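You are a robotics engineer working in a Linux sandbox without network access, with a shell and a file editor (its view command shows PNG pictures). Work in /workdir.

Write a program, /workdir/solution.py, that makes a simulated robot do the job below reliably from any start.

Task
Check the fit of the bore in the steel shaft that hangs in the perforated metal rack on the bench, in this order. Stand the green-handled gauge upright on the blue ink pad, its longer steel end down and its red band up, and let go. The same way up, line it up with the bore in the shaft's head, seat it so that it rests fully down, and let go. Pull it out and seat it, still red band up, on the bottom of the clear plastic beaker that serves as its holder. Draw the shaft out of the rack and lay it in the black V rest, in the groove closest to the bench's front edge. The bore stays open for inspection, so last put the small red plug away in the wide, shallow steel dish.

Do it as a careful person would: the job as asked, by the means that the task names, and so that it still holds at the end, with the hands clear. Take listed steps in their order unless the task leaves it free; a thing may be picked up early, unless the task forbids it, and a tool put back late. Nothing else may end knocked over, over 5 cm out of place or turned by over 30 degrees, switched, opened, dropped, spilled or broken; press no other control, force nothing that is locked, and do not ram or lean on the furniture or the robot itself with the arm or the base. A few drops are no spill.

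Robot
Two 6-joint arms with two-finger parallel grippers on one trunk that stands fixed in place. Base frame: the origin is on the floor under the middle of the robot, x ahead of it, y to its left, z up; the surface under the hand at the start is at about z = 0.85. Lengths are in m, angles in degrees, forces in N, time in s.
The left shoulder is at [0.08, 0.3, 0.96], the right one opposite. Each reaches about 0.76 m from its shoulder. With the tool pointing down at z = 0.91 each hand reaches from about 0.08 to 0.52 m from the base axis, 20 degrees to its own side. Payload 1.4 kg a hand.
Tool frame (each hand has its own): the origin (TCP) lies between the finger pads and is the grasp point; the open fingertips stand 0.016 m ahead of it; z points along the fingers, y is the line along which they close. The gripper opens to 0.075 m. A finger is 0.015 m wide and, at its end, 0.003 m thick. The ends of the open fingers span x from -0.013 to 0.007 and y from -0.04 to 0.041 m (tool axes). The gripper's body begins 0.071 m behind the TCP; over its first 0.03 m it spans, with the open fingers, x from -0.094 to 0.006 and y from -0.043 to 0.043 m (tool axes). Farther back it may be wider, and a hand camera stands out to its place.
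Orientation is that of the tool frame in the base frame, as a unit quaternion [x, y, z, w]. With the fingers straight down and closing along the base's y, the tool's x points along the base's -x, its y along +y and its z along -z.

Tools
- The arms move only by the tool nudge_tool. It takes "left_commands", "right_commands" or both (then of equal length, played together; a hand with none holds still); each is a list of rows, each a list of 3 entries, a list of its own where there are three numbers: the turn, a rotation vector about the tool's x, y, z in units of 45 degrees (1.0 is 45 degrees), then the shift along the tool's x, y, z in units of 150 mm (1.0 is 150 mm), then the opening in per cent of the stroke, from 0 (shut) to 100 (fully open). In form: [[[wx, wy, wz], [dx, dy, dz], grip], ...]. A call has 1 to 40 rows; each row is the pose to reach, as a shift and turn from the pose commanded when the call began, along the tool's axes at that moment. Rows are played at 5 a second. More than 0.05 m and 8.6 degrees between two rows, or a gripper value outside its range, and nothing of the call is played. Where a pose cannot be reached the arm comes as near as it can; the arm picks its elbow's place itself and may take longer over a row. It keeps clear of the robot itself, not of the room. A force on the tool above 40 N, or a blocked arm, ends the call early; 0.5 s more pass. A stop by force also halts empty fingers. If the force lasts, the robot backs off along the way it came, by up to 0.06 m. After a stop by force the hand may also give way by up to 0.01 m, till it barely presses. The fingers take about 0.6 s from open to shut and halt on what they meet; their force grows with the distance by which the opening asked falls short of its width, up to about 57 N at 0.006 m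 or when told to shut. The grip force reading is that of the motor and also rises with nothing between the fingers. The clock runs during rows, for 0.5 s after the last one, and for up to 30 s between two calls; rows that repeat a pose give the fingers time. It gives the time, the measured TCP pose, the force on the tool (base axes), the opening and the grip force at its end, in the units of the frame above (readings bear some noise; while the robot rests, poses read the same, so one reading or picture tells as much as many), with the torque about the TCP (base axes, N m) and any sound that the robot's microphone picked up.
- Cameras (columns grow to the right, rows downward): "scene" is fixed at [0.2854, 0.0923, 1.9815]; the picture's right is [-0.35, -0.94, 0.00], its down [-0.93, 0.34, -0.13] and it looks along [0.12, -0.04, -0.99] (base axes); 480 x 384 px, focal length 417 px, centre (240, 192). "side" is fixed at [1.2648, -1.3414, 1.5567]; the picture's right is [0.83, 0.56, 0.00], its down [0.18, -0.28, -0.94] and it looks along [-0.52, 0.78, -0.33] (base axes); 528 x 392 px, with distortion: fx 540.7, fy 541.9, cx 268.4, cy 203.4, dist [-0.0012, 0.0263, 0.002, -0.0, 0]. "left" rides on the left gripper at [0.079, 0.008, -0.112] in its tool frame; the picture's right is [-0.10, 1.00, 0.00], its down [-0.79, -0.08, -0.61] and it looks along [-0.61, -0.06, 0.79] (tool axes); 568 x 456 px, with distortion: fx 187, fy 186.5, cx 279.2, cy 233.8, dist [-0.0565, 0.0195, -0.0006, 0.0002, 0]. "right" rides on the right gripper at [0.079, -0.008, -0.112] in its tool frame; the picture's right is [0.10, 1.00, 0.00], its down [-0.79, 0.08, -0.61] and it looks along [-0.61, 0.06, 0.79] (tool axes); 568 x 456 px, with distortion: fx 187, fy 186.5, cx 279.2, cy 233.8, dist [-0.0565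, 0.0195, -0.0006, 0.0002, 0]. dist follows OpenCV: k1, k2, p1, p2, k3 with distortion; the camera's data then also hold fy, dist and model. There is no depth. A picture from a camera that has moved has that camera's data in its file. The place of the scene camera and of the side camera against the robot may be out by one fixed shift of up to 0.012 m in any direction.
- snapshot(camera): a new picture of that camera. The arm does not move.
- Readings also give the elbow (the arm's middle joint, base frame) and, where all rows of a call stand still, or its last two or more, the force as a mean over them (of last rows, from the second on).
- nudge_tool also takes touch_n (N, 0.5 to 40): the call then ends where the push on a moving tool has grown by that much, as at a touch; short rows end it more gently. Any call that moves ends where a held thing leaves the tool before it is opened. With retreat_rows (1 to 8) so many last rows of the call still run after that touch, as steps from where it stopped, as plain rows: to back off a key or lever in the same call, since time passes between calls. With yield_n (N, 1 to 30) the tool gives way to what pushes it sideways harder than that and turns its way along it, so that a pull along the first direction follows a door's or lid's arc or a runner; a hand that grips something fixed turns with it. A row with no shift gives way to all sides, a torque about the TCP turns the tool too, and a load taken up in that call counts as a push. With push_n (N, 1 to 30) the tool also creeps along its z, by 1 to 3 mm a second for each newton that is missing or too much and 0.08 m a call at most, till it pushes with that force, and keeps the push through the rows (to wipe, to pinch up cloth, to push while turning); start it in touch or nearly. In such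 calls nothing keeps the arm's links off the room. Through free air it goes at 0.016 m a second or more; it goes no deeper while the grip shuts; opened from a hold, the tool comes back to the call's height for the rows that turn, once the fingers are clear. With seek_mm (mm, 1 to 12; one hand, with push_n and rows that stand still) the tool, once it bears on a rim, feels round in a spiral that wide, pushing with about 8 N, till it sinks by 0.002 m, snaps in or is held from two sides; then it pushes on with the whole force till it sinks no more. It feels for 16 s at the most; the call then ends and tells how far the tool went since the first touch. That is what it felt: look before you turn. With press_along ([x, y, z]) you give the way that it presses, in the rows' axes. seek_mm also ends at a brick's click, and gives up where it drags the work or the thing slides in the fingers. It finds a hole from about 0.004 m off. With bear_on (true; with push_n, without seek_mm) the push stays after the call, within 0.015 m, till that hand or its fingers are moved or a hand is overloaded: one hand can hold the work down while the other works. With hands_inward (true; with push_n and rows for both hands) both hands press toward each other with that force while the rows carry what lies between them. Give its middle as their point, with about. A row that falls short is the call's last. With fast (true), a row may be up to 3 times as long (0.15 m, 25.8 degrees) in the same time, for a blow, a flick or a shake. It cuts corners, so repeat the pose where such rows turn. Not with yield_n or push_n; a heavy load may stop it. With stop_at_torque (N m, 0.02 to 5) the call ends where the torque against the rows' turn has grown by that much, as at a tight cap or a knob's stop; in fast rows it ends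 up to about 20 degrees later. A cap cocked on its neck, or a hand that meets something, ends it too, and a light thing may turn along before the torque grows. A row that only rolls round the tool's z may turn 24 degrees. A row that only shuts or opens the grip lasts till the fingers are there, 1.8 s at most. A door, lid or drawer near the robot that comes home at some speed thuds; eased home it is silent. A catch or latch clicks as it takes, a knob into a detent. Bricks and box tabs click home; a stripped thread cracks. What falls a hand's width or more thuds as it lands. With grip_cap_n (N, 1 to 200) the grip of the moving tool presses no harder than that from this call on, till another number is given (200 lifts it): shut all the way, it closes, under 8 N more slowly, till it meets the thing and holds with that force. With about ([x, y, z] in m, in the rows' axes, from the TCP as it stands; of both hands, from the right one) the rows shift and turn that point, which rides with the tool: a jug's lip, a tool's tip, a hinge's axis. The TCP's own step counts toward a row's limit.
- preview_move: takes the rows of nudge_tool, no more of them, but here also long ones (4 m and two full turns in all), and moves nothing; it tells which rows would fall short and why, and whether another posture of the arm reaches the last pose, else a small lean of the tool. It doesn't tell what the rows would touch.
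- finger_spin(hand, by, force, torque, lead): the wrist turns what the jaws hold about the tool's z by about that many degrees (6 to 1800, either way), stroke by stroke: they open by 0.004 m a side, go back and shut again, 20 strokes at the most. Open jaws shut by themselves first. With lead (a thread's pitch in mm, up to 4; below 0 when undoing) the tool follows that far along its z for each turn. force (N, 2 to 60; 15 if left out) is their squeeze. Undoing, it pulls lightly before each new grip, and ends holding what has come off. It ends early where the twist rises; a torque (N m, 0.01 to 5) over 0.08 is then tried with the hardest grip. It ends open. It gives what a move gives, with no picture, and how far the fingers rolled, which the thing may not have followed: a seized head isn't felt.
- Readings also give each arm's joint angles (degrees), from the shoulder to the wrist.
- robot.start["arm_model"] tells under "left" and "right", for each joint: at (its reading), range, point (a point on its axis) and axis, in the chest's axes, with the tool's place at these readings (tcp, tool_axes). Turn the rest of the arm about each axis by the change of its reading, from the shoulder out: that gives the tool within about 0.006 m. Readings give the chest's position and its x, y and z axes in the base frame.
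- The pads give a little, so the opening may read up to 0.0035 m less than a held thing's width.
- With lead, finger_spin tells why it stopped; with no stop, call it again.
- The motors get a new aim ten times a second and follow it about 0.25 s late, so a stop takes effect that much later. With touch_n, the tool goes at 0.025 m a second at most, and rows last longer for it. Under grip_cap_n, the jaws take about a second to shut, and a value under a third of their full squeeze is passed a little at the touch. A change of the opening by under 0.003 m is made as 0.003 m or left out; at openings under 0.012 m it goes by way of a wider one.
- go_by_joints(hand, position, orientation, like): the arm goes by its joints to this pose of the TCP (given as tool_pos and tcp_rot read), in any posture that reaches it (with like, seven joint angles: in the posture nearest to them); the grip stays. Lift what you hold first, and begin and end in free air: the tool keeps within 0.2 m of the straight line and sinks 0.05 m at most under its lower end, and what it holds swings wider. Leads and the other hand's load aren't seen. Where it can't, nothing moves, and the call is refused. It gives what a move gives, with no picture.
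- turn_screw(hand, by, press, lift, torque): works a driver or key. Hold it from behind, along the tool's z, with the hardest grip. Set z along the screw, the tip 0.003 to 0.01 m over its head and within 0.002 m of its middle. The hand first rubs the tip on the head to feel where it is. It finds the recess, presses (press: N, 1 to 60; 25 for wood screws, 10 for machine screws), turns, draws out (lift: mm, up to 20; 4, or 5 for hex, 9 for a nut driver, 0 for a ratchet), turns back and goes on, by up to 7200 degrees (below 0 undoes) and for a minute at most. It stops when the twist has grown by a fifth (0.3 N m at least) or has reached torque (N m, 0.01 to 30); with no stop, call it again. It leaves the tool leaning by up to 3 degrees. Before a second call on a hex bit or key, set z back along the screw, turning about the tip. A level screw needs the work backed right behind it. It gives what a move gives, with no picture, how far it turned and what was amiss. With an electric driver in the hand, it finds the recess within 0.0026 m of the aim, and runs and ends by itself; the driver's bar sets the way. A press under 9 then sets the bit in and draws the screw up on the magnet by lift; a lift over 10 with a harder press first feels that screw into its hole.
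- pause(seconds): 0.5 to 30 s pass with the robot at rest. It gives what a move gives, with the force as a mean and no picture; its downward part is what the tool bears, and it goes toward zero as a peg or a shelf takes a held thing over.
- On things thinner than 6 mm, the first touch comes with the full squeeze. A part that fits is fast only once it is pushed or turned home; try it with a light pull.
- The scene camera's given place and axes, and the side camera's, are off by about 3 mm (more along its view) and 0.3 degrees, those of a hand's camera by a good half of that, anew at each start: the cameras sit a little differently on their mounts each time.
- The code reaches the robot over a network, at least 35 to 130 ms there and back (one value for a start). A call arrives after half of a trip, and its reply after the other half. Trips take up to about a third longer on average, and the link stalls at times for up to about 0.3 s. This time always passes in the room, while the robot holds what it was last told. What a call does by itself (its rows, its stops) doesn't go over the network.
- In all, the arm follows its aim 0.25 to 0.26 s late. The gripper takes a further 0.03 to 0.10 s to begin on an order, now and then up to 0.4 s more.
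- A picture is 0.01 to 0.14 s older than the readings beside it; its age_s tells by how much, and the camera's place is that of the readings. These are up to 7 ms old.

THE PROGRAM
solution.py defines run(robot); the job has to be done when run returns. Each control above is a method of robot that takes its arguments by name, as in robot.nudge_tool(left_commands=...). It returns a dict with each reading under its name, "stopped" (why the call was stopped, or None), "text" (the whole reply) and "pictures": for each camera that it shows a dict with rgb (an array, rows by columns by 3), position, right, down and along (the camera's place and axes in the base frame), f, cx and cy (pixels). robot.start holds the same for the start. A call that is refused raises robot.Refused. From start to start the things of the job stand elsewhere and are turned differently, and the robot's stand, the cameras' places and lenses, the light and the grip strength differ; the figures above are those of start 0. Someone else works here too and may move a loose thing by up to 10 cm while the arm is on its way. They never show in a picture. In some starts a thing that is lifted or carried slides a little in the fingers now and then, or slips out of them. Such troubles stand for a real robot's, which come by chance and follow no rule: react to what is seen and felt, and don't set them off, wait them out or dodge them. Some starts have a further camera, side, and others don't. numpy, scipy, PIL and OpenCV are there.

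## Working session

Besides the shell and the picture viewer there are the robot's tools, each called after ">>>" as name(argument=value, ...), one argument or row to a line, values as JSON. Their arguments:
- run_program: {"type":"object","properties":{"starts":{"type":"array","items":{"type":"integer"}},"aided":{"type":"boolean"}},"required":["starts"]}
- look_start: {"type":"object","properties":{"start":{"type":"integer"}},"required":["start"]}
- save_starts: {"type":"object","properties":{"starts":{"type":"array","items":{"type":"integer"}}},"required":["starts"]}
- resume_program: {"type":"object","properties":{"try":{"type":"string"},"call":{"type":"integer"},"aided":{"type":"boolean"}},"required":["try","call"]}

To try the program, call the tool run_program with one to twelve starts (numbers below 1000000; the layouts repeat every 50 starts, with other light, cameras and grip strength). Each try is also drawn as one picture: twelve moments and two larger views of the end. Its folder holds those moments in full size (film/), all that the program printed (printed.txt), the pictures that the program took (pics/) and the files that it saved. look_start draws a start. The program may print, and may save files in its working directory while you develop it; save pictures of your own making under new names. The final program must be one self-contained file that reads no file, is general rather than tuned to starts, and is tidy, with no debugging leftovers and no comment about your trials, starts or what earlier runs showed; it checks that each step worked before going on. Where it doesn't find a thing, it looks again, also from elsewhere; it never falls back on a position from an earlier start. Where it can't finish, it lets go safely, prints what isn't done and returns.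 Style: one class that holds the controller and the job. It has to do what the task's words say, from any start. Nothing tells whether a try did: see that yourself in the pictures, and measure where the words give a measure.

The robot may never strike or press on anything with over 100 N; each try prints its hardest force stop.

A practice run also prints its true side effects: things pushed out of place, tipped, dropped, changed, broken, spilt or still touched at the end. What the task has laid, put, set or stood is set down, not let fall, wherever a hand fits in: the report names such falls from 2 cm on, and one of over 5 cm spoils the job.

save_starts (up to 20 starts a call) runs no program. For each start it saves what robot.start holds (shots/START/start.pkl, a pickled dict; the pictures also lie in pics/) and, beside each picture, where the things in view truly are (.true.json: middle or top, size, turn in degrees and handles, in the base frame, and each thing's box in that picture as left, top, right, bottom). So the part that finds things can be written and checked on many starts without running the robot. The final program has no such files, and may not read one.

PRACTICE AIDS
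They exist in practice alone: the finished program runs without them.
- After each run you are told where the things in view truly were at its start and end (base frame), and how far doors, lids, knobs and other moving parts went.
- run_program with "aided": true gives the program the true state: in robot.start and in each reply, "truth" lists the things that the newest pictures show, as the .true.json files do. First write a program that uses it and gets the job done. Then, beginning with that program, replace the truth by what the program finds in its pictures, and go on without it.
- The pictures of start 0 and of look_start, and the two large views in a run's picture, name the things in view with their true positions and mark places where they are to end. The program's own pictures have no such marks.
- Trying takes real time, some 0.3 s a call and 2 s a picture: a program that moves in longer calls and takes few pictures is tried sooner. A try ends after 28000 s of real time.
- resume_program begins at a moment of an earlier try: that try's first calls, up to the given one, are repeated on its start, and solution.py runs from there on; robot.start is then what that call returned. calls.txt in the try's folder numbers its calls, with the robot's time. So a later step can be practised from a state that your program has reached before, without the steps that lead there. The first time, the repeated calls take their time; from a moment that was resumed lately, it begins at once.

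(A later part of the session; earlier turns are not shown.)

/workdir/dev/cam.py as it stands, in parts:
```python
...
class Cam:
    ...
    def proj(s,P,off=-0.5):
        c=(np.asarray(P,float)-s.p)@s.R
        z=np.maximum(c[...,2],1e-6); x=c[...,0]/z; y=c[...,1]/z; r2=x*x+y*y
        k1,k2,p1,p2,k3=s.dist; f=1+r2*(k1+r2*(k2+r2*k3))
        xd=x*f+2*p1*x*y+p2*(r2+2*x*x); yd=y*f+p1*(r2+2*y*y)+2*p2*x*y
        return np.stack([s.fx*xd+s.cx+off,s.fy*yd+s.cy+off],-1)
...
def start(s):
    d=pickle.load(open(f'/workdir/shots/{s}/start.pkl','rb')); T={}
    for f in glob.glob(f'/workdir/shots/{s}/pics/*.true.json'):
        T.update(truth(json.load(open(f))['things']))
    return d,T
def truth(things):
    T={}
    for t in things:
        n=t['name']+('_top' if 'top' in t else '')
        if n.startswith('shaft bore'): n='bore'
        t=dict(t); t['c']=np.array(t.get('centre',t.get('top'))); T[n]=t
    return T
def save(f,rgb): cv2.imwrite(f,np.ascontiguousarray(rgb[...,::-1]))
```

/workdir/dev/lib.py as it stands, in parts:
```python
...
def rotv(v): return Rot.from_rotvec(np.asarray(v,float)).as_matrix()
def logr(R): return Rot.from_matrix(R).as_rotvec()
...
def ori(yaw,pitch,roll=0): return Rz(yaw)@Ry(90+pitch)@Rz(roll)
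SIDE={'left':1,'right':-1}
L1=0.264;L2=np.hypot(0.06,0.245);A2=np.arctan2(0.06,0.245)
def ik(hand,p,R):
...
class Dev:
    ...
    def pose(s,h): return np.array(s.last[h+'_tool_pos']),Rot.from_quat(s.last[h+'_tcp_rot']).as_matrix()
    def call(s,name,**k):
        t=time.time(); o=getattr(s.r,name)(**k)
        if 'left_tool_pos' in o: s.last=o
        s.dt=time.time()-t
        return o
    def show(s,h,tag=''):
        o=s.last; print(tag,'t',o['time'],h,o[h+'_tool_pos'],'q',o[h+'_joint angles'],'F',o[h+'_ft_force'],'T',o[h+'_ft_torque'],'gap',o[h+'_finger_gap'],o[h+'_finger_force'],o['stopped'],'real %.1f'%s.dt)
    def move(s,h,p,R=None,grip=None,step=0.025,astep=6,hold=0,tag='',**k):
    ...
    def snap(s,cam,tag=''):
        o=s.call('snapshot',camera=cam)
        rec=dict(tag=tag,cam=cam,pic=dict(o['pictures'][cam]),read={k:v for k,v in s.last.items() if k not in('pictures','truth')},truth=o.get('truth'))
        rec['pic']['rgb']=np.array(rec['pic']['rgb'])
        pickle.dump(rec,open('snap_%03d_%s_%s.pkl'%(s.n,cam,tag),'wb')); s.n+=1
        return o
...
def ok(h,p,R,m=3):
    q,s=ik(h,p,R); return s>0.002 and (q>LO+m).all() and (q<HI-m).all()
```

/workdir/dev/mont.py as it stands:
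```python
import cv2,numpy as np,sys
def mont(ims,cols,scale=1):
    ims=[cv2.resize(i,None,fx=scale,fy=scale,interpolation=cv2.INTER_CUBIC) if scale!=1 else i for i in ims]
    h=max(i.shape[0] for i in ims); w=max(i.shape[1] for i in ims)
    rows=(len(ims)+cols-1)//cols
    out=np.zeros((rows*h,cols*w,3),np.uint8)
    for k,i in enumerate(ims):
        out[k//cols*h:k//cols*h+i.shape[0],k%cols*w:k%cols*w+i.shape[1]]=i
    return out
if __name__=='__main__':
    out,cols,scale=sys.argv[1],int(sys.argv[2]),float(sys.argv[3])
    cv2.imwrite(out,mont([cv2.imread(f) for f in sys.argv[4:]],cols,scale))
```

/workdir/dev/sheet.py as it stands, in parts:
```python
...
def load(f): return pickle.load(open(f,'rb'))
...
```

View /workdir/v/a.png

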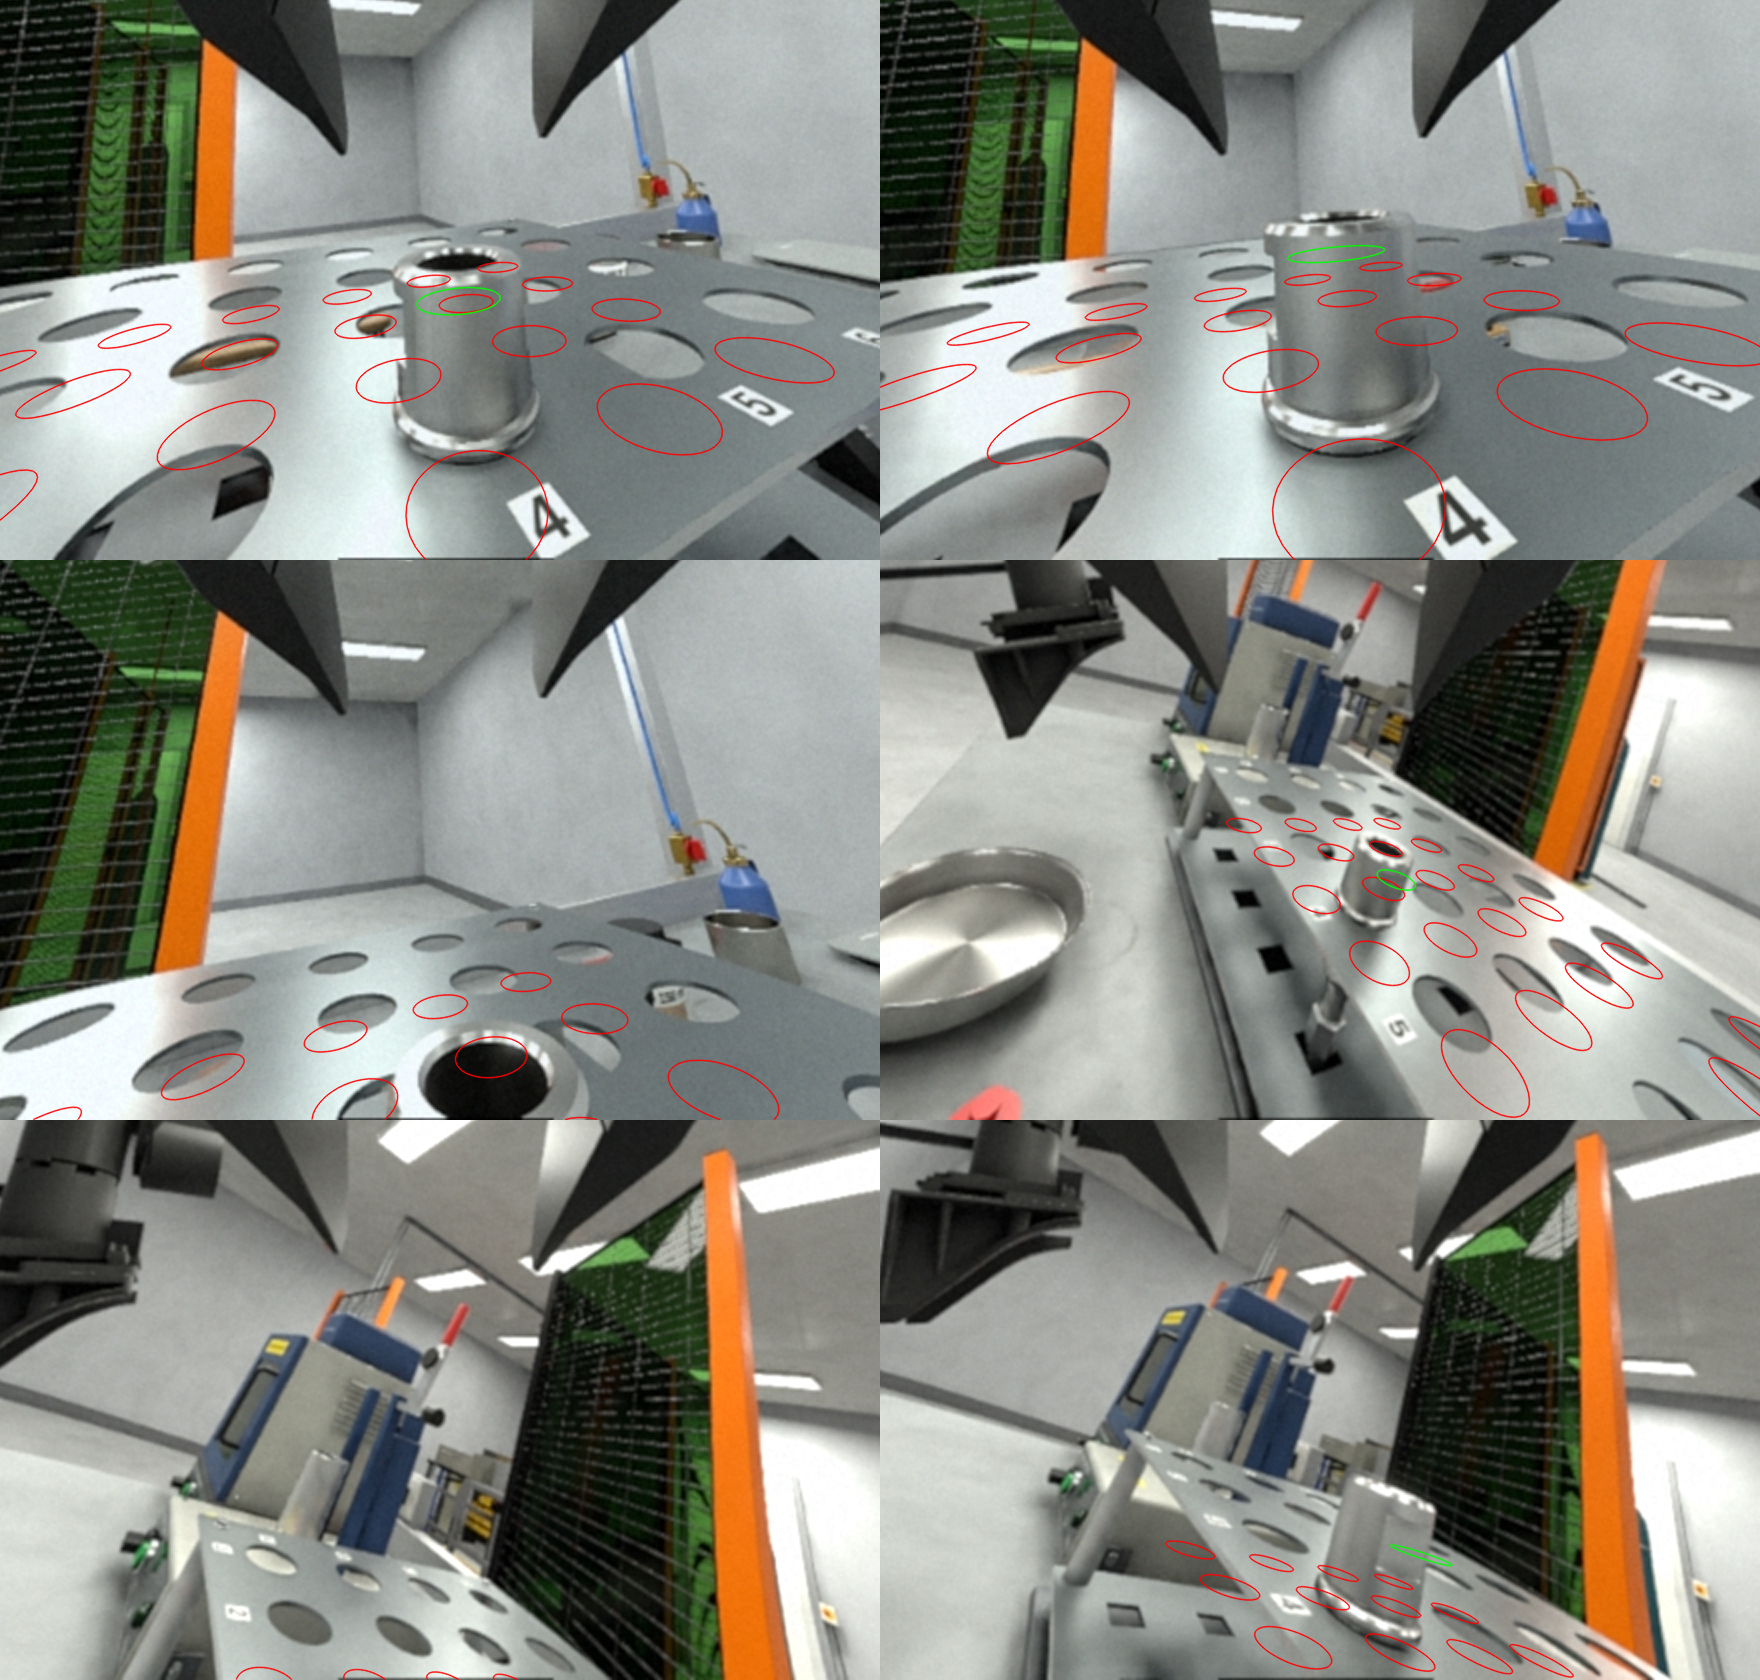

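```bash
cd /workdir; cat >> dev/lib.py <<'E'
def fk(hand,q,full=False):
    s=-SIDE[hand]; q=np.radians(q)
    R1=rotv([0,0,s*q[0]]); b=np.array([0.06,0.3*SIDE[hand],0.96]); p2=b+R1@[0.02,0,0]
    R2=R1@rotv([0,q[1],0]); p3=p2+R2@[0,0,L1]
    R3=R2@rotv([0,q[2],0]); p4=p3+R3@[-0.06,0,0.245]
    R4=R3@rotv([0,q[3],0]); p5=p4+R4@[0,0,0.074]
    R5=R4@rotv([s*(q[4]-np.pi/2),0,0]); R6=R5@rotv([0,0,s*q[5]])
    p=p5+R6@[0.044,0,0.1663]
    if full: return p,R6,np.array([b,p2,p3,p4,p5,p5]),np.array([[0,0,s],R1[:,1],R1[:,1],R1[:,1],s*R4[:,0],s*R5[:,2]])
    return p,R6
def jmove(D,h,q1,rate=5.0):
    p0,R0=D.cmd[h]; q0,_=ik(h,p0,R0)
    n=int(np.ceil(max(np.abs(q1-q0).max()/2.5,1)))
    while True:
        P=[fk(h,q0+(q1-q0)*(i+1)/n) for i in range(n)]
        A=[(p0,R0)]+P
        if n<=1: break
        m=max(max(np.linalg.norm(a[0]-b[0])/0.03,np.degrees(np.linalg.norm(logr(a[1].T@b[1])))/7) for a,b in zip(A,A[1:]))
        if m<=1: break
        n+=2
    for k in range(0,n,40):
        p0,R0=D.cmd[h]
        rows=[[(np.degrees(logr(R0.T@R))/45).tolist(),(R0.T@(p-p0)/0.15).tolist(),D.grip[h]] for p,R in P[k:k+40]]
        o=D.call('nudge_tool',**{h+'_commands':rows}); D.cmd[h]=P[k:k+40][-1]
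    D.show(h); print('   dq',(np.array(o[h+'_joint angles'])[[0,1,3,4,5,6]]-q1).round(1),[v for k,v in o.items() if 'reach' in k])
E
cat > solution.py <<'E'
import sys; sys.path.insert(0,'/workdir/dev')
from cam import *
def run(robot):
    D=Dev(robot)
    b=truth(robot.start['truth'])['bore']['c']
    for h in ['right','left']:
        p,R=D.pose(h)
        D.move(h,p+[0,0,0.07])
        D.move(h,[0.4,0.3*SIDE[h],1.12],ori(0,50))
    D.snap('scene','up')
    rng=np.random.default_rng(1)
    for h in ['right','left']:
        poses=[]
        while len(poses)<22:
            p=np.array([rng.uniform(0.4,0.72),b[1]+rng.uniform(-0.3,0.3),rng.uniform(1.11,1.22)])
            if p[1]*SIDE[h]<-0.1: continue
            R=ori(rng.uniform(-60,60),rng.uniform(5,65),rng.choice([0,0,1])*rng.uniform(-100,100))
            if not ok(h,p,R,6): continue
            cp=p+R@[0.079,0,-0.112]
            if cp[2]<1.09: continue
            d=R.T@(b+[0.07,0.0,-0.015]-cp); d/=np.linalg.norm(d)
            up=np.degrees(np.arctan2(-d[0],d[2])); lat=np.degrees(np.arcsin(d[1]))
            if not(0<up<26 and abs(lat)<25): continue
            poses.append(ik(h,p,R)[0])
        q=ik(h,*D.cmd[h])[0]; home=q
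        while poses:
            k=np.argmin([np.abs(a-q).max() for a in poses]); q=poses.pop(k)
            jmove(D,h,q); D.snap(h,'c')
        jmove(D,h,home)
E
```

```text
(no output)
```

>>> run_program(
  starts=[0,1,3],
  aided=true,
)

```text
start 0: the program ran to its end; ended at 172 s after 98 calls; force stops 0; side effects: none; picture: runs/007_start0/film.png
truly, at the start (base frame, m): green plug gauge middle [0.447, 0.03, 0.863], turned -90.0 degrees; ink pad top [0.459, -0.286, 0.864], turned -101.0 degrees; shaft bore at A4 top [0.65, 0.082, 0.999], turned -90.0 degrees; beaker top [0.373, -0.048, 0.854], turned -59.0 degrees; steel shaft middle [0.65, 0.082, 0.948], turned -16.0 degrees; black V rest front groove top [0.61, -0.25, 0.868], turned -90.0 degrees; red bore plug middle [0.457, 0.109, 0.867], turned 150.0 degrees; steel parts dish middle [0.42, 0.237, 0.871], turned 101.0 degrees; ink pad middle [0.495, -0.293, 0.858], turned -101.0 degrees; right bench drawer middle [0.483, -0.379, 0.74], slid to 0.0 (shut 0.0, open 0.34); plastic beaker middle [0.373, -0.048, 0.893], turned -59.0 degrees; left bench drawer middle [0.483, 0.52, 0.74], slid to 0.0 (shut 0.0, open 0.34); leak tester start button middle [0.61, 0.578, 0.886], slid to -0.0 (shut 0.0, open 0.004); leak tester power switch middle [0.607, 0.627, 0.879], turned to 0.0 degrees (shut 0.0, open 90.0); route card middle [0.66, -0.6, 0.85], turned -86.0 degrees
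truly, at the end (base frame, m): green plug gauge middle [0.447, 0.03, 0.863], turned -90.0 degrees; ink pad top [0.459, -0.286, 0.864], turned -101.0 degrees; shaft bore at A4 top [0.65, 0.082, 0.999], turned -90.0 degrees; beaker top [0.373, -0.048, 0.854], turned -59.0 degrees; steel shaft middle [0.65, 0.082, 0.948], turned -16.0 degrees; black V rest front groove top [0.61, -0.25, 0.868], turned -90.0 degrees; red bore plug middle [0.457, 0.109, 0.867], turned 150.0 degrees; steel parts dish middle [0.42, 0.237, 0.871], turned 101.0 degrees; ink pad middle [0.495, -0.293, 0.858], turned -101.0 degrees; plastic beaker middle [0.373, -0.048, 0.893], turned -59.0 degrees; right bench drawer middle [0.483, -0.379, 0.74], slid to 0.0 (shut 0.0, open 0.34); leak tester start button middle [0.61, 0.578, 0.886], slid to -0.0 (shut 0.0, open 0.004); left bench drawer middle [0.483, 0.52, 0.74], slid to 0.0 (shut 0.0, open 0.34); clamp wedge bolt middle [0.82, 0.44, 1.138], slid to 0.0 (shut 0.0, open 0.072); leak tester power switch middle [0.607, 0.627, 0.879], turned to 0.0 degrees (shut 0.0, open 90.0)
truly, parts that move: right bench drawer slides from 0 (shut) to 340 (open) mm: 0 at the start, 0 to 0 on the way, 0 at the end; left bench drawer slides from 0 (shut) to 340 (open) mm: 0 at the start, 0 to 0 on the way, 0 at the end; leak tester start button slides from 0 (shut) to 4 (open) mm: -0 at the start, -0 to -0 on the way, -0 at the end; leak tester power switch turns from 0 (shut) to 90 (open) degrees: 0 at the start, 0 to 0 on the way, 0 at the end; clamp wedge bolt slides from 0 (shut) to 72 (open) mm: 0 at the start, 0 to 0 on the way, 0 at the end
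8, 0.3432, 1.2077] q [-18.4, 11.6, 0.0, 55.7, 60.5, 49.0, -26.8] F [-2.4, -1.7, -2.4] T [-0.01, 0.03, 0.06] gap 0.075 0.1 None real 3.0
   dq [ 0.2 -0.2 -0.3  0.4  0.3  0.4] []
 t 112.4 left [0.4525, 0.0589, 1.1427] q [32.7, 9.6, 0.0, 70.5, 46.8, 93.8, 2.7] F [4.9, -2.3, 3.8] T [0.03, 0.07, -0.07] gap 0.075 0.0 None real 4.2
   dq [-0.1  0.5  0.7 -0.  -0.2 -0.2] []
 t 114.4 left [0.4844, 0.1947, 1.1511] q [19.7, 14.2, 0.0, 58.0, 63.3, 110.6, 20.1] F [-7.3, 2.2, -8.4] T [-0.02, -0.04, -0.04] gap 0.075 0.0 None real 1.2
   dq [ 0.6 -0.9  1.4 -0.9 -0.1  0.1] []
 t 117.0 left [0.4722, 0.1023, 1.1144] q [36.5, 10.5, 0.0, 77.6, 43.2, 127.8, 27.9] F [6.5, -5.0, 5.7] T [0.01, 0.16, -0.04] gap 0.075 0.0 None real 1.8
   dq [-0.5  0.6 -0.   0.  -0.7 -0.3] []
 t 118.8 left [0.4051, 0.0452, 1.159] q [44.5, 8.3, 0.0, 66.9, 56.3, 116.6, 21.5] F [0.2, 1.5, -3.6] T [-0.06, -0.06, 0.09] gap 0.075 0.1 None real 1.0
   dq [ 0.   0.1  0.5 -0.2  0.3  0.4] []
 t 121.0 left [0.536, 0.1363, 1.1574] q [25.3, 17.2, 0.0, 62.1, 43.0, 113.1, 14.0] F [-6.7, 2.8, -5.2] T [0.02, 0.07, 0.08] gap 0.075 0.1 None real 1.5
   dq [-0.1 -0.7  0.5  0.5 -0.4  0. ] []
 t 124.9 left [0.4621, 0.0412, 1.1412] q [48.7, 27.0, 0.0, 52.0, 62.1, 152.0, 47.9] F [-3.2, 9.9, -5.8] T [-0.07, 0.01, -0.11] gap 0.075 0.0 None real 2.3
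   dq [-0.2 -0.6  0.   0.3 -0.6 -0. ] []
 t 129.7 left [0.4983, 0.1527, 1.1302] q [17.7, 16.1, 0.0, 60.6, 65.4, 102.3, 79.2] F [3.3, -1.1, 2.2] T [0.02, -0.06, -0.01] gap 0.075 0.1 None real 3.2
   dq [ 0.1  0.7 -0.  -0.3  0.2 -0.4] []
 t 132.5 left [0.4785, 0.1983, 1.1152] q [4.1, 2.7, 0.0, 85.8, 47.9, 79.6, 72.5] F [3.0, -1.1, 2.3] T [0.04, 0.06, 0.06] gap 0.075 0.0 None real 3.2
   dq [ 0.2  0.7 -0.4  0.7  0.2  0.2] []
 t 137.6 left [0.5771, 0.0336, 1.1331] q [35.3, 18.9, 0.0, 90.3, -3.4, 132.7, 101.1] F [2.3, -0.4, 2.6] T [0.1, 0.11, -0.08] gap 0.075 0.1 None real 4.8
   dq [-0.1 -1.  -0.1  0.5 -0.3 -0.1] []
 t 144.9 left [0.4402, 0.0101, 1.1773] q [49.2, 23.7, 0.0, 45.5, 76.3, 139.1, 110.7] F [-2.8, 8.1, -7.5] T [-0.13, 0.03, -0.02] gap 0.075 0.0 None real 4.2
   dq [-0.3 -0.5  0.5 -0.3 -0.2 -0. ] []
 t 163.8 left [0.4299, 0.2441, 1.1251] q [-3.4, 0.1, 0.0, 80.7, 71.2, 48.5, -99.6] F [4.0, 1.7, 3.6] T [0.0, 0.08, 0.03] gap 0.075 0.1 None real 1.1
   dq [ 0.2  0.4 -0.3  0.2  0.5  0.3] []
 t 172.4 left [0.4001, 0.3009, 1.1177] q [-0.2, -5.8, 0.0, 84.1, 62.2, 89.8, -0.5] F [-0.3, 0.2, -1.3] T [0.01, 0.0, -0.07] gap 0.075 0.0 None real 4.4
   dq [-0.2  0.3  0.1  0.1 -0.2 -0.5] []

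start 1: the program ran to its end; ended at 168 s after 98 calls; force stops 0; side effects: none; picture: runs/007_start1/film.png
truly, at the start (base frame, m): green plug gauge middle [0.447, -0.02, 0.863], turned -90.0 degrees; ink pad top [0.501, -0.293, 0.864], turned 145.0 degrees; shaft bore at A4 top [0.65, 0.032, 0.999], turned -90.0 degrees; beaker top [0.391, -0.133, 0.854], turned -51.0 degrees; steel shaft middle [0.65, 0.032, 0.948], turned -16.0 degrees; black V rest front groove top [0.61, -0.3, 0.868], turned -90.0 degrees; red bore plug middle [0.437, 0.055, 0.867], turned -84.0 degrees; steel parts dish middle [0.389, 0.259, 0.871], turned 8.0 degrees; ink pad middle [0.48, -0.323, 0.858], turned 145.0 degrees; plastic beaker middle [0.391, -0.133, 0.893], turned -51.0 degrees; right bench drawer middle [0.483, -0.429, 0.74], slid to 0.0 (shut 0.0, open 0.34); left bench drawer middle [0.483, 0.47, 0.74], slid to 0.0 (shut 0.0, open 0.34); leak tester start button middle [0.61, 0.528, 0.886], slid to -0.0 (shut 0.0, open 0.004); leak tester power switch middle [0.607, 0.577, 0.879], turned to 0.0 degrees (shut 0.0, open 90.0); route card middle [0.66, -0.65, 0.85], turned -86.0 degrees
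truly, at the end (base frame, m): green plug gauge middle [0.447, -0.02, 0.863], turned -90.0 degrees; ink pad top [0.501, -0.293, 0.864], turned 145.0 degrees; shaft bore at A4 top [0.65, 0.032, 0.999], turned -90.0 degrees; beaker top [0.391, -0.133, 0.854], turned -51.0 degrees; steel shaft middle [0.65, 0.032, 0.948], turned -16.0 degrees; black V rest front groove top [0.61, -0.3, 0.868], turned -90.0 degrees; red bore plug middle [0.437, 0.055, 0.867], turned -84.0 degrees; steel parts dish middle [0.389, 0.259, 0.871], turned 8.0 degrees; ink pad middle [0.48, -0.323, 0.858], turned 145.0 degrees; plastic beaker middle [0.391, -0.133, 0.893], turned -51.0 degrees; right bench drawer middle [0.483, -0.429, 0.74], slid to 0.0 (shut 0.0, open 0.34); clamp wedge bolt middle [0.82, 0.39, 1.138], slid to 0.0 (shut 0.0, open 0.072)
truly, parts that move: right bench drawer slides from 0 (shut) to 340 (open) mm: 0 at the start, 0 to 0 on the way, 0 at the end; left bench drawer slides from 0 (shut) to 340 (open) mm: 0 at the start, 0 to 0 on the way, 0 at the end; leak tester start button slides from 0 (shut) to 4 (open) mm: -0 at the start, -0 to -0 on the way, -0 at the end; leak tester power switch turns from 0 (shut) to 90 (open) degrees: 0 at the start, 0 to 0 on the way, 0 at the end; clamp wedge bolt slides from 0 (shut) to 72 (open) mm: 0 at the start, 0 to 0 on the way, 0 at the end; red sealing clamp turns from 0 (shut) to 100 (open) degrees: 100 at the start, 100 to 100 on the way, 100 at the end
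29, 0.1836, 1.2042] q [7.5, -9.3, 0.0, 83.9, 41.7, 64.8, -5.8] F [0.6, -0.7, -0.4] T [0.05, 0.02, 0.04] gap 0.075 0.0 None real 1.3
   dq [ 0.1  0.3  0.1  0.7  0.1 -0.3] []
 t 117.3 left [0.4889, 0.2943, 1.2053] q [-10.1, 6.5, 0.0, 63.9, 53.2, 55.8, -20.8] F [-4.1, -1.7, -4.8] T [0.02, -0.02, 0.08] gap 0.075 0.1 None real 1.5
   dq [ 0.1 -0.8  1.3 -1.   0.3  0.1] []
 t 119.2 left [0.5361, 0.3032, 1.1562] q [-13.6, 16.8, 0.0, 64.1, 47.3, 41.8, -30.6] F [3.4, 0.1, 4.4] T [-0.03, 0.09, 0.1] gap 0.075 0.1 None real 1.0
   dq [ 0.3 -0.8  0.3 -0.   0.5  0.5] []
 t 121.0 left [0.4802, 0.279, 1.1721] q [-11.9, 9.4, 0.0, 66.3, 58.4, 41.8, -34.9] F [2.3, 0.5, 0.2] T [-0.02, -0.08, 0.0] gap 0.075 0.0 None real 0.9
   dq [-0.4  0.2  1.1 -1.1 -0.6  0.5] []
 t 123.7 left [0.5825, 0.2007, 1.154] q [2.4, 23.2, 0.0, 57.3, 39.8, 57.9, -17.1] F [2.4, 0.2, 2.4] T [0.01, 0.11, -0.01] gap 0.075 0.1 None real 1.5
   dq [-0.2 -0.5  0.2  0.6 -0.2 -0.1] []
 t 125.5 left [0.5499, 0.0986, 1.1261] q [13.1, 30.0, 0.0, 48.6, 51.2, 52.7, -27.1] F [-3.5, 0.9, -2.1] T [-0.01, 0.02, 0.04] gap 0.075 0.0 None real 1.2
   dq [-0.5 -0.7  0.5 -0.7  0.   0.4] []
 t 128.3 left [0.5965, 0.3044, 1.1719] q [-10.8, 36.2, 0.0, 30.6, 58.0, 48.5, -25.2] F [-1.5, -1.5, -0.2] T [0.06, -0.02, 0.01] gap 0.075 0.0 None real 2.1
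   dq [ 0.3 -0.2  0.6 -0.5  0.3 -0.3] []
 t 133.1 left [0.5062, 0.2601, 1.1194] q [-13.3, 21.2, 0.0, 67.0, 54.4, 38.0, 22.4] F [7.0, 2.7, 3.9] T [0.06, 0.04, 0.0] gap 0.075 0.0 None real 2.7
   dq [ 0.1  0.8 -0.5  0.4  0.3 -0.7] []
 t 138.6 left [0.4098, 0.2121, 1.1441] q [-13.9, -8.3, 0.0, 118.5, -2.5, 20.8, 62.3] F [4.4, 1.9, 2.5] T [0.05, 0.06, -0.03] gap 0.075 0.0 None real 3.6
   dq [ 0.2  0.5 -0.7  1.3  0.3 -1. ] []
 t 148.7 left [0.4016, 0.1186, 1.1431] q [33.5, -5.5, 0.0, 85.6, 51.1, 92.1, -44.7] F [-0.6, 0.4, 0.8] T [-0.06, 0.04, 0.04] gap 0.075 0.0 None real 1.1
   dq [-0.1 -0.2  0.3 -0.3 -0.4  0.3] []
 t 153.0 left [0.4288, 0.1935, 1.1287] q [6.6, -2.6, 0.0, 84.2, 62.4, 53.5, -88.7] F [-0.3, -1.3, 0.6] T [0.06, 0.01, 0.11] gap 0.075 0.0 None real 2.4
   dq [ 0.2 -0.5  0.3 -0.5  0.2  0.2] []
 t 158.5 left [0.4883, 0.3149, 1.1449] q [-11.7, -15.4, 0.0, 119.9, 4.9, 50.9, -104.3] F [1.5, -1.0, 1.8] T [-0.05, 0.1, 0.04] gap 0.075 0.1 None real 2.8
   dq [ 0.3  0.4 -0.4  0.4  0.4  0.5] []
 t 168.2 left [0.4004, 0.3005, 1.1191] q [-0.2, -6.4, 0.0, 84.7, 61.4, 89.5, -0.5] F [-3.6, 0.9, -6.0] T [0.01, -0.09, -0.09] gap 0.075 0.0 None real 0.7
   dq [-0.2 -0.3  0.7 -0.7 -0.5 -0.5] []

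start 3: the program ran to its end; ended at 173 s after 97 calls; force stops 0; side effects: none; picture: runs/007_start3/film.png
truly, at the start (base frame, m): green plug gauge middle [0.447, -0.07, 0.863], turned -90.0 degrees; ink pad top [0.377, -0.42, 0.864], turned -74.0 degrees; shaft bore at A4 top [0.65, -0.018, 0.999], turned -90.0 degrees; beaker top [0.352, -0.235, 0.854], turned 178.0 degrees; steel shaft middle [0.65, -0.018, 0.948], turned -16.0 degrees; black V rest front groove top [0.61, -0.35, 0.868], turned -90.0 degrees; red bore plug middle [0.432, 0.012, 0.867], turned 112.0 degrees; steel parts dish middle [0.399, 0.203, 0.871], turned 21.0 degrees; plastic beaker middle [0.352, -0.235, 0.893], turned 178.0 degrees; ink pad middle [0.412, -0.41, 0.858], turned -74.0 degrees; left bench drawer middle [0.483, 0.42, 0.74], slid to 0.0 (shut 0.0, open 0.34); right bench drawer middle [0.483, -0.479, 0.74], slid to 0.0 (shut 0.0, open 0.34); leak tester start button middle [0.61, 0.478, 0.886], slid to -0.0 (shut 0.0, open 0.004); leak tester power switch middle [0.607, 0.527, 0.879], turned to 0.0 degrees (shut 0.0, open 90.0)
truly, at the end (base frame, m): green plug gauge middle [0.447, -0.07, 0.863], turned -90.0 degrees; ink pad top [0.377, -0.42, 0.864], turned -74.0 degrees; shaft bore at A4 top [0.65, -0.018, 0.999], turned -90.0 degrees; beaker top [0.352, -0.235, 0.854], turned 178.0 degrees; steel shaft middle [0.65, -0.018, 0.948], turned -16.0 degrees; black V rest front groove top [0.61, -0.35, 0.868], turned -90.0 degrees; red bore plug middle [0.432, 0.012, 0.867], turned 112.0 degrees; steel parts dish middle [0.399, 0.203, 0.871], turned 21.0 degrees; plastic beaker middle [0.352, -0.235, 0.893], turned 178.0 degrees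; ink pad middle [0.412, -0.41, 0.858], turned -74.0 degrees; leak tester power switch middle [0.607, 0.527, 0.879], turned to 0.0 degrees (shut 0.0, open 90.0); left bench drawer middle [0.483, 0.42, 0.74], slid to 0.0 (shut 0.0, open 0.34); clamp wedge bolt middle [0.82, 0.34, 1.138], slid to 0.0 (shut 0.0, open 0.072); right bench drawer middle [0.483, -0.479, 0.74], slid to 0.0 (shut 0.0, open 0.34)
truly, parts that move: left bench drawer slides from 0 (shut) to 340 (open) mm: 0 at the start, 0 to 0 on the way, 0 at the end; right bench drawer slides from 0 (shut) to 340 (open) mm: 0 at the start, 0 to 0 on the way, 0 at the end; leak tester start button slides from 0 (shut) to 4 (open) mm: -0 at the start, -0 to -0 on the way, -0 at the end; leak tester power switch turns from 0 (shut) to 90 (open) degrees: 0 at the start, 0 to 0 on the way, 0 at the end; clamp wedge bolt slides from 0 (shut) to 72 (open) mm: 0 at the start, 0 to 0 on the way, 0 at the end; red sealing clamp turns from 0 (shut) to 100 (open) degrees: 100 at the start, 100 to 100 on the way, 100 at the end
, 1.1512] q [-6.5, 13.4, 0.0, 70.3, 41.0, 47.4, -25.3] F [-8.8, -2.5, -6.5] T [0.1, -0.1, -0.02] gap 0.0752 0.1 None real 1.0
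   dq [ 0.1 -0.6  0.7  0.4  0.2 -0.4] []
 t 112.9 left [0.4213, 0.0953, 1.18] q [24.2, -4.9, 0.0, 83.6, 39.5, 74.4, -8.2] F [5.3, -0.2, 4.7] T [0.0, 0.03, -0.03] gap 0.0752 0.1 None real 2.1
   dq [-0.2  0.4 -0.3  0.1 -0.3 -0.3] []
 t 115.7 left [0.424, 0.1159, 1.1206] q [28.3, -14.5, 0.0, 109.7, 17.4, 93.9, 1.5] F [3.4, -0.6, 2.5] T [0.07, 0.05, -0.03] gap 0.0752 0.1 None real 2.2
   dq [-0.4  0.4 -0.4  0.7 -0.8 -0.4] []
 t 119.7 left [0.4252, 0.1442, 1.1271] q [22.6, -18.9, 0.0, 113.9, 17.1, 99.2, 43.4] F [2.1, -1.1, 0.8] T [-0.01, -0.08, -0.11] gap 0.0752 0.1 None real 2.2
   dq [ 0.1  0.4 -0.1  0.1 -0.4 -0.5] []
 t 123.7 left [0.4767, 0.0989, 1.119] q [20.9, 5.9, 0.0, 82.3, 45.7, 91.6, 84.1] F [-4.9, 1.1, -4.2] T [0.06, -0.07, 0.01] gap 0.0752 0.0 None real 2.4
   dq [ 0.2 -0.7  0.8 -0.7  0.3 -0. ] []
 t 126.1 left [0.5969, 0.0266, 1.14] q [27.2, 26.0, 0.0, 65.8, 25.1, 105.6, 92.0] F [-8.7, 6.1, -4.5] T [0.04, 0.08, -0.08] gap 0.0752 0.0 None real 1.4
   dq [-0.1 -0.5  0.4  0.7 -0.  -0.4] []
 t 130.9 left [0.5489, 0.1779, 1.1039] q [3.7, 23.8, 0.0, 61.7, 49.6, 67.6, 41.2] F [7.0, -0.6, 1.4] T [0.05, 0.05, 0.14] gap 0.0752 0.1 None real 3.0
   dq [ 0.2  0.7  0.6 -0.4  0.4  0.3] []
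 t 133.8 left [0.5338, 0.2477, 1.1402] q [-3.5, 31.8, 0.0, 35.2, 73.4, 66.4, 21.6] F [-8.2, -1.5, -6.6] T [0.01, -0.05, 0.11] gap 0.0752 0.1 None real 1.7
   dq [ 0.1 -0.6  0.5 -0.3  0.2  0.2] []
 t 139.8 left [0.4904, 0.0867, 1.1326] q [36.1, 6.4, 0.0, 86.2, 27.6, 108.2, -45.5] F [3.7, -2.5, 3.8] T [0.0, 0.12, -0.03] gap 0.0752 0.1 None real 4.2
   dq [-0.3  0.7 -0.6  0.6 -0.5  0.2] []
 t 143.6 left [0.4355, 0.1232, 1.2004] q [39.7, -11.6, 0.0, 99.5, 25.4, 112.4, -85.3] F [2.4, -2.1, -0.5] T [-0.1, -0.04, -0.01] gap 0.0752 0.1 None real 2.5
   dq [-0.1  0.7 -0.6  0.4 -0.2  0.3] []
 t 148.4 left [0.4882, 0.2657, 1.145] q [-1.0, -17.0, 0.0, 121.7, 2.3, 61.3, -100.3] F [4.2, -0.5, 2.4] T [-0.06, 0.1, 0.07] gap 0.0752 0.0 None real 3.4
   dq [ 0.4  0.3 -0.3  0.2  0.7  0.5] []
 t 165.1 left [0.4943, 0.0556, 1.1363] q [31.1, 29.8, 0.0, 38.2, 76.7, 109.9, 91.0] F [2.6, -1.6, 1.4] T [0.01, 0.12, -0.12] gap 0.0752 0.2 None real 4.2
   dq [-0.3 -0.5  0.2 -0.  -0.4 -0.1] []
 t 173.1 left [0.4013, 0.2997, 1.1187] q [0.2, -5.5, 0.0, 83.7, 62.3, 90.4, 0.5] F [2.2, -1.3, 3.1] T [-0.02, 0.02, 0.05] gap 0.0752 0.1 None real 4.2
   dq [ 0.2  0.6 -0.3  0.2  0.4  0.5] []
```

```bash
cd /workdir; cat > dev/fit.py <<'E'
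from cam import *
def gripmask(cam,hand):
    m=np.ones(cam.rgb.shape[:2],np.uint8)
    poly=np.array([[228,200],[238,200],[240,292],[322,292],[324,208],[336,208],[418,296],[380,345],[372,370],[340,385],[350,456],[200,456],[212,385],[170,362],[134,296]])
    if hand=='left': poly=poly*[-1,1]+[558,0]
    cv2.fillPoly(m,[poly.astype(np.int32)],0); m[:3]=0
    return m
class Edges:
    def __init__(s,rgb,mask=None,g0=0.012):
        im=cv2.GaussianBlur(np.log(rgb.astype(np.float32)+25),(0,0),0.8)
        s.gx=cv2.Sobel(im,-1,1,0)/8; s.gy=cv2.Sobel(im,-1,0,1)/8
        a=(s.gx**2).mean(2); b=(s.gy**2).mean(2); c=(s.gx*s.gy).mean(2)
        m=a+b
        top=cv2.dilate(m,np.ones((3,3),np.uint8))
        w=(m/(top+1e-12))/(m+g0**2)
        if mask is not None: w*=mask; s.gx*=mask[...,None]; s.gy*=mask[...,None]
        s.f=np.dstack([(a-b)*w,2*c*w]); s.lv={}; s.g0=g0
    def level(s,sig):
        if sig not in s.lv: s.lv[sig]=cv2.GaussianBlur(s.f,(0,0),sig)*np.sqrt(1+sig*sig/1.2)
        return s.lv[sig]
    def score(s,a,b,sig):
        # a,b: [M,N,2] ends of short pieces of outline
        uv=((a+b)/2).astype(np.float32); t=b-a; l2=(t**2).sum(-1)+1e-9
        f=cv2.remap(s.level(sig),uv[...,0],uv[...,1],cv2.INTER_LINEAR)
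        return (f[...,0]*(t[...,1]**2-t[...,0]**2)-f[...,1]*2*t[...,0]*t[...,1])/l2
    def seek(s,uv,n,reach):
        k=np.arange(-reach,reach+0.01,0.5); P=(uv[:,None]+n[:,None]*k[None,:,None]).astype(np.float32)
        gx=cv2.remap(s.gx,P[...,0],P[...,1],cv2.INTER_CUBIC); gy=cv2.remap(s.gy,P[...,0],P[...,1],cv2.INTER_CUBIC)
        g=np.sqrt(((gx*n[:,None,None,0]+gy*n[:,None,None,1])**2).mean(2)); h=np.sqrt(((gy*n[:,None,None,0]-gx*n[:,None,None,1])**2).mean(2))
        pk=(g[:,1:-1]>=g[:,:-2])&(g[:,1:-1]>g[:,2:])&(g[:,1:-1]>2*h[:,1:-1])
        q=np.where(pk,(g/(g+2*s.g0))[:,1:-1]*np.exp(-0.5*(k[1:-1]/(0.7*reach))**2),0)
        i=q.argmax(1)+1; r=np.arange(len(uv)); g0,g1,g2=g[r,i-1],g[r,i],g[r,i+1]
        d=k[i]+0.25*np.clip((g0-g2)/np.minimum(g0-2*g1+g2,-1e-9),-2,2)
        return d,np.where(q.max(1)>0,g1**2/(g1**2+s.g0**2),0)
def search(E,f,x0,sd,levels=(5,3,2,1,0.6),n0=2500,n=700,keep=24,prior=0.004,seed=0):
    rng=np.random.default_rng(seed); x0=np.asarray(x0,float); sd=np.asarray(sd,float)
    X=x0+sd*rng.standard_normal((n0,len(x0))); X[0]=x0
    for li,sig in enumerate(levels):
        for rep in range(2):
            a,b,w=f(X); sc=(E.score(a,b,sig)*w).sum(-1)/(w.sum(-1)+1e-9)-prior*(((X-x0)/sd)**2).sum(1)
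            o=np.argsort(-sc)[:keep]; B=X[o]; best=sc[o[0]]
            pick=rng.integers(0,keep,(3,n)); 
            X=B[np.minimum(pick[0],rng.integers(0,keep,n))]+0.5*(B[pick[1]]-B[pick[2]])*rng.random((n,1))+sd*0.03*sig*rng.standard_normal((n,len(x0)))*rng.random((n,1))
            X[:keep]=B
    return B[0],best
def refine(E,f,x,x0,sd,reaches=(4,3,2.5,2,2)):
    x=np.array(x,float); sd=np.asarray(sd,float); K=len(x)
    for reach in reaches:
        a,b,w=f(x+np.vstack([np.zeros(K),np.diag(sd*1e-3)])); w=w if w.ndim==1 else w[0]
        uv=(a+b)/2; t=(b-a)[0]; n=np.c_[-t[:,1],t[:,0]]/(np.linalg.norm(t,axis=1)[:,None]+1e-9)
        J=((uv[1:]-uv[0])*n).sum(-1).T/1e-3
        d,q=E.seek(uv[0],n,reach); dx=np.zeros(K)
        for it in range(4):
            r=d-J@dx; W=w*q/(1+(r/(0.25*reach))**2)
            H=J.T@(J*W[:,None])+np.eye(K); dx=np.linalg.solve(H,J.T@(W*d)-(x-x0)/sd)
        x+=dx*sd
    r=d-J@dx
    return x,dict(fit=(w*q*(abs(r)<1)).sum()/w.sum(),sd=np.sqrt(np.diag(np.linalg.inv(H)))*sd,r=r,W=W,uv=uv[0],n=n)
def rots(v): return Rot.from_rotvec(v).as_matrix()
def inview(cam,P,mask=None):
    c=(P-cam.p)@cam.R; uv=cam.proj(P); h,w=cam.rgb.shape[:2]
    ok=(c[...,2]>0.02)&(np.hypot(c[...,0],c[...,1])<2.2*c[...,2])&(uv[...,0]>2)&(uv[...,0]<w-3)&(uv[...,1]>2)&(uv[...,1]<h-3)
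    if mask is not None: ok&=mask[np.clip(uv[...,1],0,h-1).astype(int),np.clip(uv[...,0],0,w-1).astype(int)]>0
    return ok
E
cat > dev/rackfit.py <<'E'
import sys; sys.path.insert(0,'/workdir/dev')
from fit import *
from mont import mont
G=dict(z=0.988,px=0.085,py=0.08,r=0.0215)
def rackmodel(cam,b,n=16,g=G):
    th=(np.arange(n)+0.5)*2*np.pi/n; rad=np.c_[np.cos(th),np.sin(th),0*th]; tan=np.c_[-np.sin(th),np.cos(th),0*th]
    P=[];T=[];W=[]
    for i in range(4):
        for j in range(-2,4):
            if i==0 and j==0: continue
            c=np.array([b[0]+g['px']*i,b[1]+g['py']*j,g['z']]); v=c-cam.p; dist=np.linalg.norm(v); v[2]=0; v/=np.linalg.norm(v)
            far=rad@v>0.2
            P.append(c+g['r']*rad-np.outer(far,[0,0,0.0015])); T.append(tan); W.append(np.where(far,0.5,1)*min(1,0.25/dist))
    return np.concatenate(P),np.concatenate(T),np.concatenate(W)
def fitrack(r,b,x0=np.zeros(6),sd=np.array([.05,.05,.05,.008,.008,.008])):
    cam=Cam(r['pic']); h=r['cam']; tcp=np.array(r['read'][h+'_tool_pos']); mask=gripmask(cam,h); E=Edges(cam.rgb,mask)
    P,T,W=rackmodel(cam,b)
    def move(X,P): return (P-tcp-X[:,None,3:])@rots(X[:,:3])+tcp
    k=inview(cam,move(x0[None],P)[0],mask); P,T,W=P[k],T[k],W[k]
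    def f(X): return cam.proj(move(X,P-T*0.001)),cam.proj(move(X,P+T*0.001)),W
    x,sc=search(E,f,x0,sd)
    P,T,W=rackmodel(cam,b,32); k=inview(cam,move(x[None],P)[0],mask); P,T,W=P[k],T[k],W[k]
    x,info=refine(E,f,x,x0,sd); info['score']=sc
    return x,info,cam
def pic(cam,info,s=1.5):
    im=cv2.resize(cam.rgb,None,fx=s,fy=s,interpolation=cv2.INTER_CUBIC)
    for uv,w,r in zip(info['uv'],info['W'],info['r']): cv2.circle(im,tuple(np.int32(((uv+0.5)*s-0.5)*8)),5,(0,255,0) if abs(r)<1 and w>0.05 else (255,0,0),-1,cv2.LINE_AA,3)
    return im[:int(300*s)][::-1,::-1]
if __name__=='__main__':
    import time
    for run in sys.argv[1:]:
        out=[];ims=[]
        for f in sorted(glob.glob(run+'/snap_*_c.pkl')):
            r=pickle.load(open(f,'rb')); b=truth(r['truth'])['bore']['c']; t=time.time()
            yaw=np.arctan2(r['read'][r['cam']+'_tool_pos'][1]-0.3*SIDE[r['cam']],r['read'][r['cam']+'_tool_pos'][0]-0.06)
            x0=np.r_[0.06*np.array([-np.sin(yaw),np.cos(yaw),0]),0,0,-0.005]
            x,info,cam=fitrack(r,b,x0)
            h=r['cam']; print(f[-16:-6],np.degrees(x[:3]).round(1),(x[3:]*1e3).round(1),'sc %.2f fit %.2f'%(info['score'],info['fit']),'%.1fs'%(time.time()-t))
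            out.append(dict(hand=h,x=x,read=r['read'],score=info['score'],fit=info['fit'],sd=info['sd'])); ims.append(pic(cam,info))
        pickle.dump(out,open(run+'/rackfit.pkl','wb'))
        save('v/a.png',mont(ims[::6],2))
E
python3 dev/rackfit.py runs/007_start0
```

```text
_001_right [-6.   1.   2.9] [  0.4  -6.6 -11.9] sc 0.40 fit 0.80 0.6s
_002_right [-6.7  0.9  1.8] [  2.8  -2.7 -13.7] sc 0.49 fit 0.81 0.6s
_003_right [-7.5  0.6  1.6] [  6.5  -4.5 -16. ] sc 0.46 fit 0.75 0.5s
_004_right [-6.6 -0.5  1.8] [  6.6   0.2 -15.7] sc 0.47 fit 0.78 0.5s
_005_right [-5.6 -0.1  1.4] [  6.5  -1.4 -15.5] sc 0.41 fit 0.76 0.6s
_006_right [-6.7 -1.   1.5] [  7.9  -3.2 -16.8] sc 0.33 fit 0.64 0.5s
_007_right [-8.6  1.4  1.8] [ -1.2  -6.1 -15.4] sc 0.31 fit 0.65 0.5s
_008_right [-8.9  1.9  2.2] [ -0.2  -8.9 -12.8] sc 0.32 fit 0.69 0.5s
_009_right [-9.3  1.3  1.7] [  3.5  -7.5 -12.9] sc 0.31 fit 0.63 0.5s
_010_right [-8.   2.  -0.6] [  1.6   0.7 -13. ] sc 0.20 fit 0.33 0.5s
_011_right [-4.4  2.7 -1.7] [ -2.9  -7.1 -25. ] sc 0.16 fit 0.26 0.5s
_012_right [-9.3  0.5  2.5] [  4.3  -4.7 -15.8] sc 0.49 fit 0.81 0.7s
_013_right [-9.2  2.7  2.3] [  1.2  -4.5 -14.2] sc 0.43 fit 0.72 0.6s
_014_right [-9.3  1.9  2. ] [  2.5  -8.5 -17.5] sc 0.36 fit 0.68 0.5s
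_015_right [-8.8  0.4  3.2] [  4.1  -8.4 -15.9] sc 0.39 fit 0.77 0.5s
_016_right [-7.6 -0.3  3.7] [  2.8  -4.8 -15.2] sc 0.41 fit 0.77 0.5s
_017_right [-6.6  1.8  3.7] [-4.8 -6.6 -9.9] sc 0.42 fit 0.81 0.5s
_018_right [-7.8  0.9  2.3] [  4.9  -2.5 -12.3] sc 0.47 fit 0.86 0.4s
_019_right [-9.3  0.3  3.4] [ 8.3 -2.9 -5.6] sc 0.50 fit 0.83 0.5s
_020_right [-10.3   2.1   0.1] [ 5.7  2.7 -7.7] sc 0.38 fit 0.64 0.3s
_021_right [-7.1  0.1 -0.1] [ 4.7 -1.5 -7.6] sc 0.42 fit 0.72 0.5s
_022_right [-8.2 -0.8  1.8] [  1.2  -0.9 -23.6] sc 0.43 fit 0.80 0.5s
p_023_left [-1.6  3.2  1.4] [-2.9  0.5 -7.6] sc 0.45 fit 0.72 0.6s
p_024_left [-1.1  3.4  1.2] [  0.2   4.2 -10.8] sc 0.47 fit 0.73 0.5s
p_025_left [-0.2  3.8  1. ] [  0.6   4.4 -10.1] sc 0.49 fit 0.69 0.5s
p_026_left [0.3 3.6 1.4] [  0.1   4.2 -10.6] sc 0.46 fit 0.73 0.4s
p_027_left [-0.7  3.8  0.8] [ -0.3   0.8 -10. ] sc 0.47 fit 0.70 0.5s
p_028_left [-1.   3.5  0.8] [  2.2   0.6 -13.1] sc 0.40 fit 0.70 0.6s
p_029_left [-2.7  3.4  0.6] [ 3.4 -1.4 -9.2] sc 0.37 fit 0.63 0.5s
p_030_left [-1.   3.5  1.5] [ -1.3   3.4 -10.2] sc 0.36 fit 0.65 0.5s
p_031_left [0.3 3.  1.4] [ -1.    4.3 -13.2] sc 0.46 fit 0.72 0.4s
p_032_left [-1.6  2.7  1.1] [-1.4  2.1 -8.5] sc 0.47 fit 0.76 0.4s
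p_033_left [-2.7  3.1  0.9] [ 0.8  0.4 -8.7] sc 0.45 fit 0.70 0.4s
p_034_left [1.  2.9 1. ] [  0.9   4.8 -12.8] sc 0.48 fit 0.75 0.4s
p_035_left [-0.1  2.3  0.9] [-0.6  2.3 -8.5] sc 0.52 fit 0.81 0.5s
p_036_left [2.6 2.1 0.9] [  5.7   4.5 -14. ] sc 0.22 fit 0.43 0.5s
p_037_left [1.5 1.7 1. ] [  1.9   5.8 -13.1] sc 0.43 fit 0.76 0.5s
p_038_left [0.2 2.4 0.5] [  1.8   1.7 -11.3] sc 0.54 fit 0.78 0.5s
p_039_left [ 3.7  0.7 -0.4] [  1.1   5.3 -16.7] sc 0.20 fit 0.38 0.4s
p_040_left [0.2 2.5 1.2] [  0.4   4.1 -11. ] sc 0.59 fit 0.87 0.4s
p_041_left [-0.7  3.2  1.5] [  0.5   2.9 -10.8] sc 0.53 fit 0.82 0.4s
p_042_left [ 0.9  2.4 -0.1] [  6.8   4.9 -15.6] sc 0.48 fit 0.76 0.3s
p_043_left [1.4 1.1 0.9] [  2.6   6.9 -10.7] sc 0.49 fit 0.79 0.5s
p_044_left [-0.6  3.6  1.3] [-5.3  2.1 -7.9] sc 0.33 fit 0.59 0.3s
```

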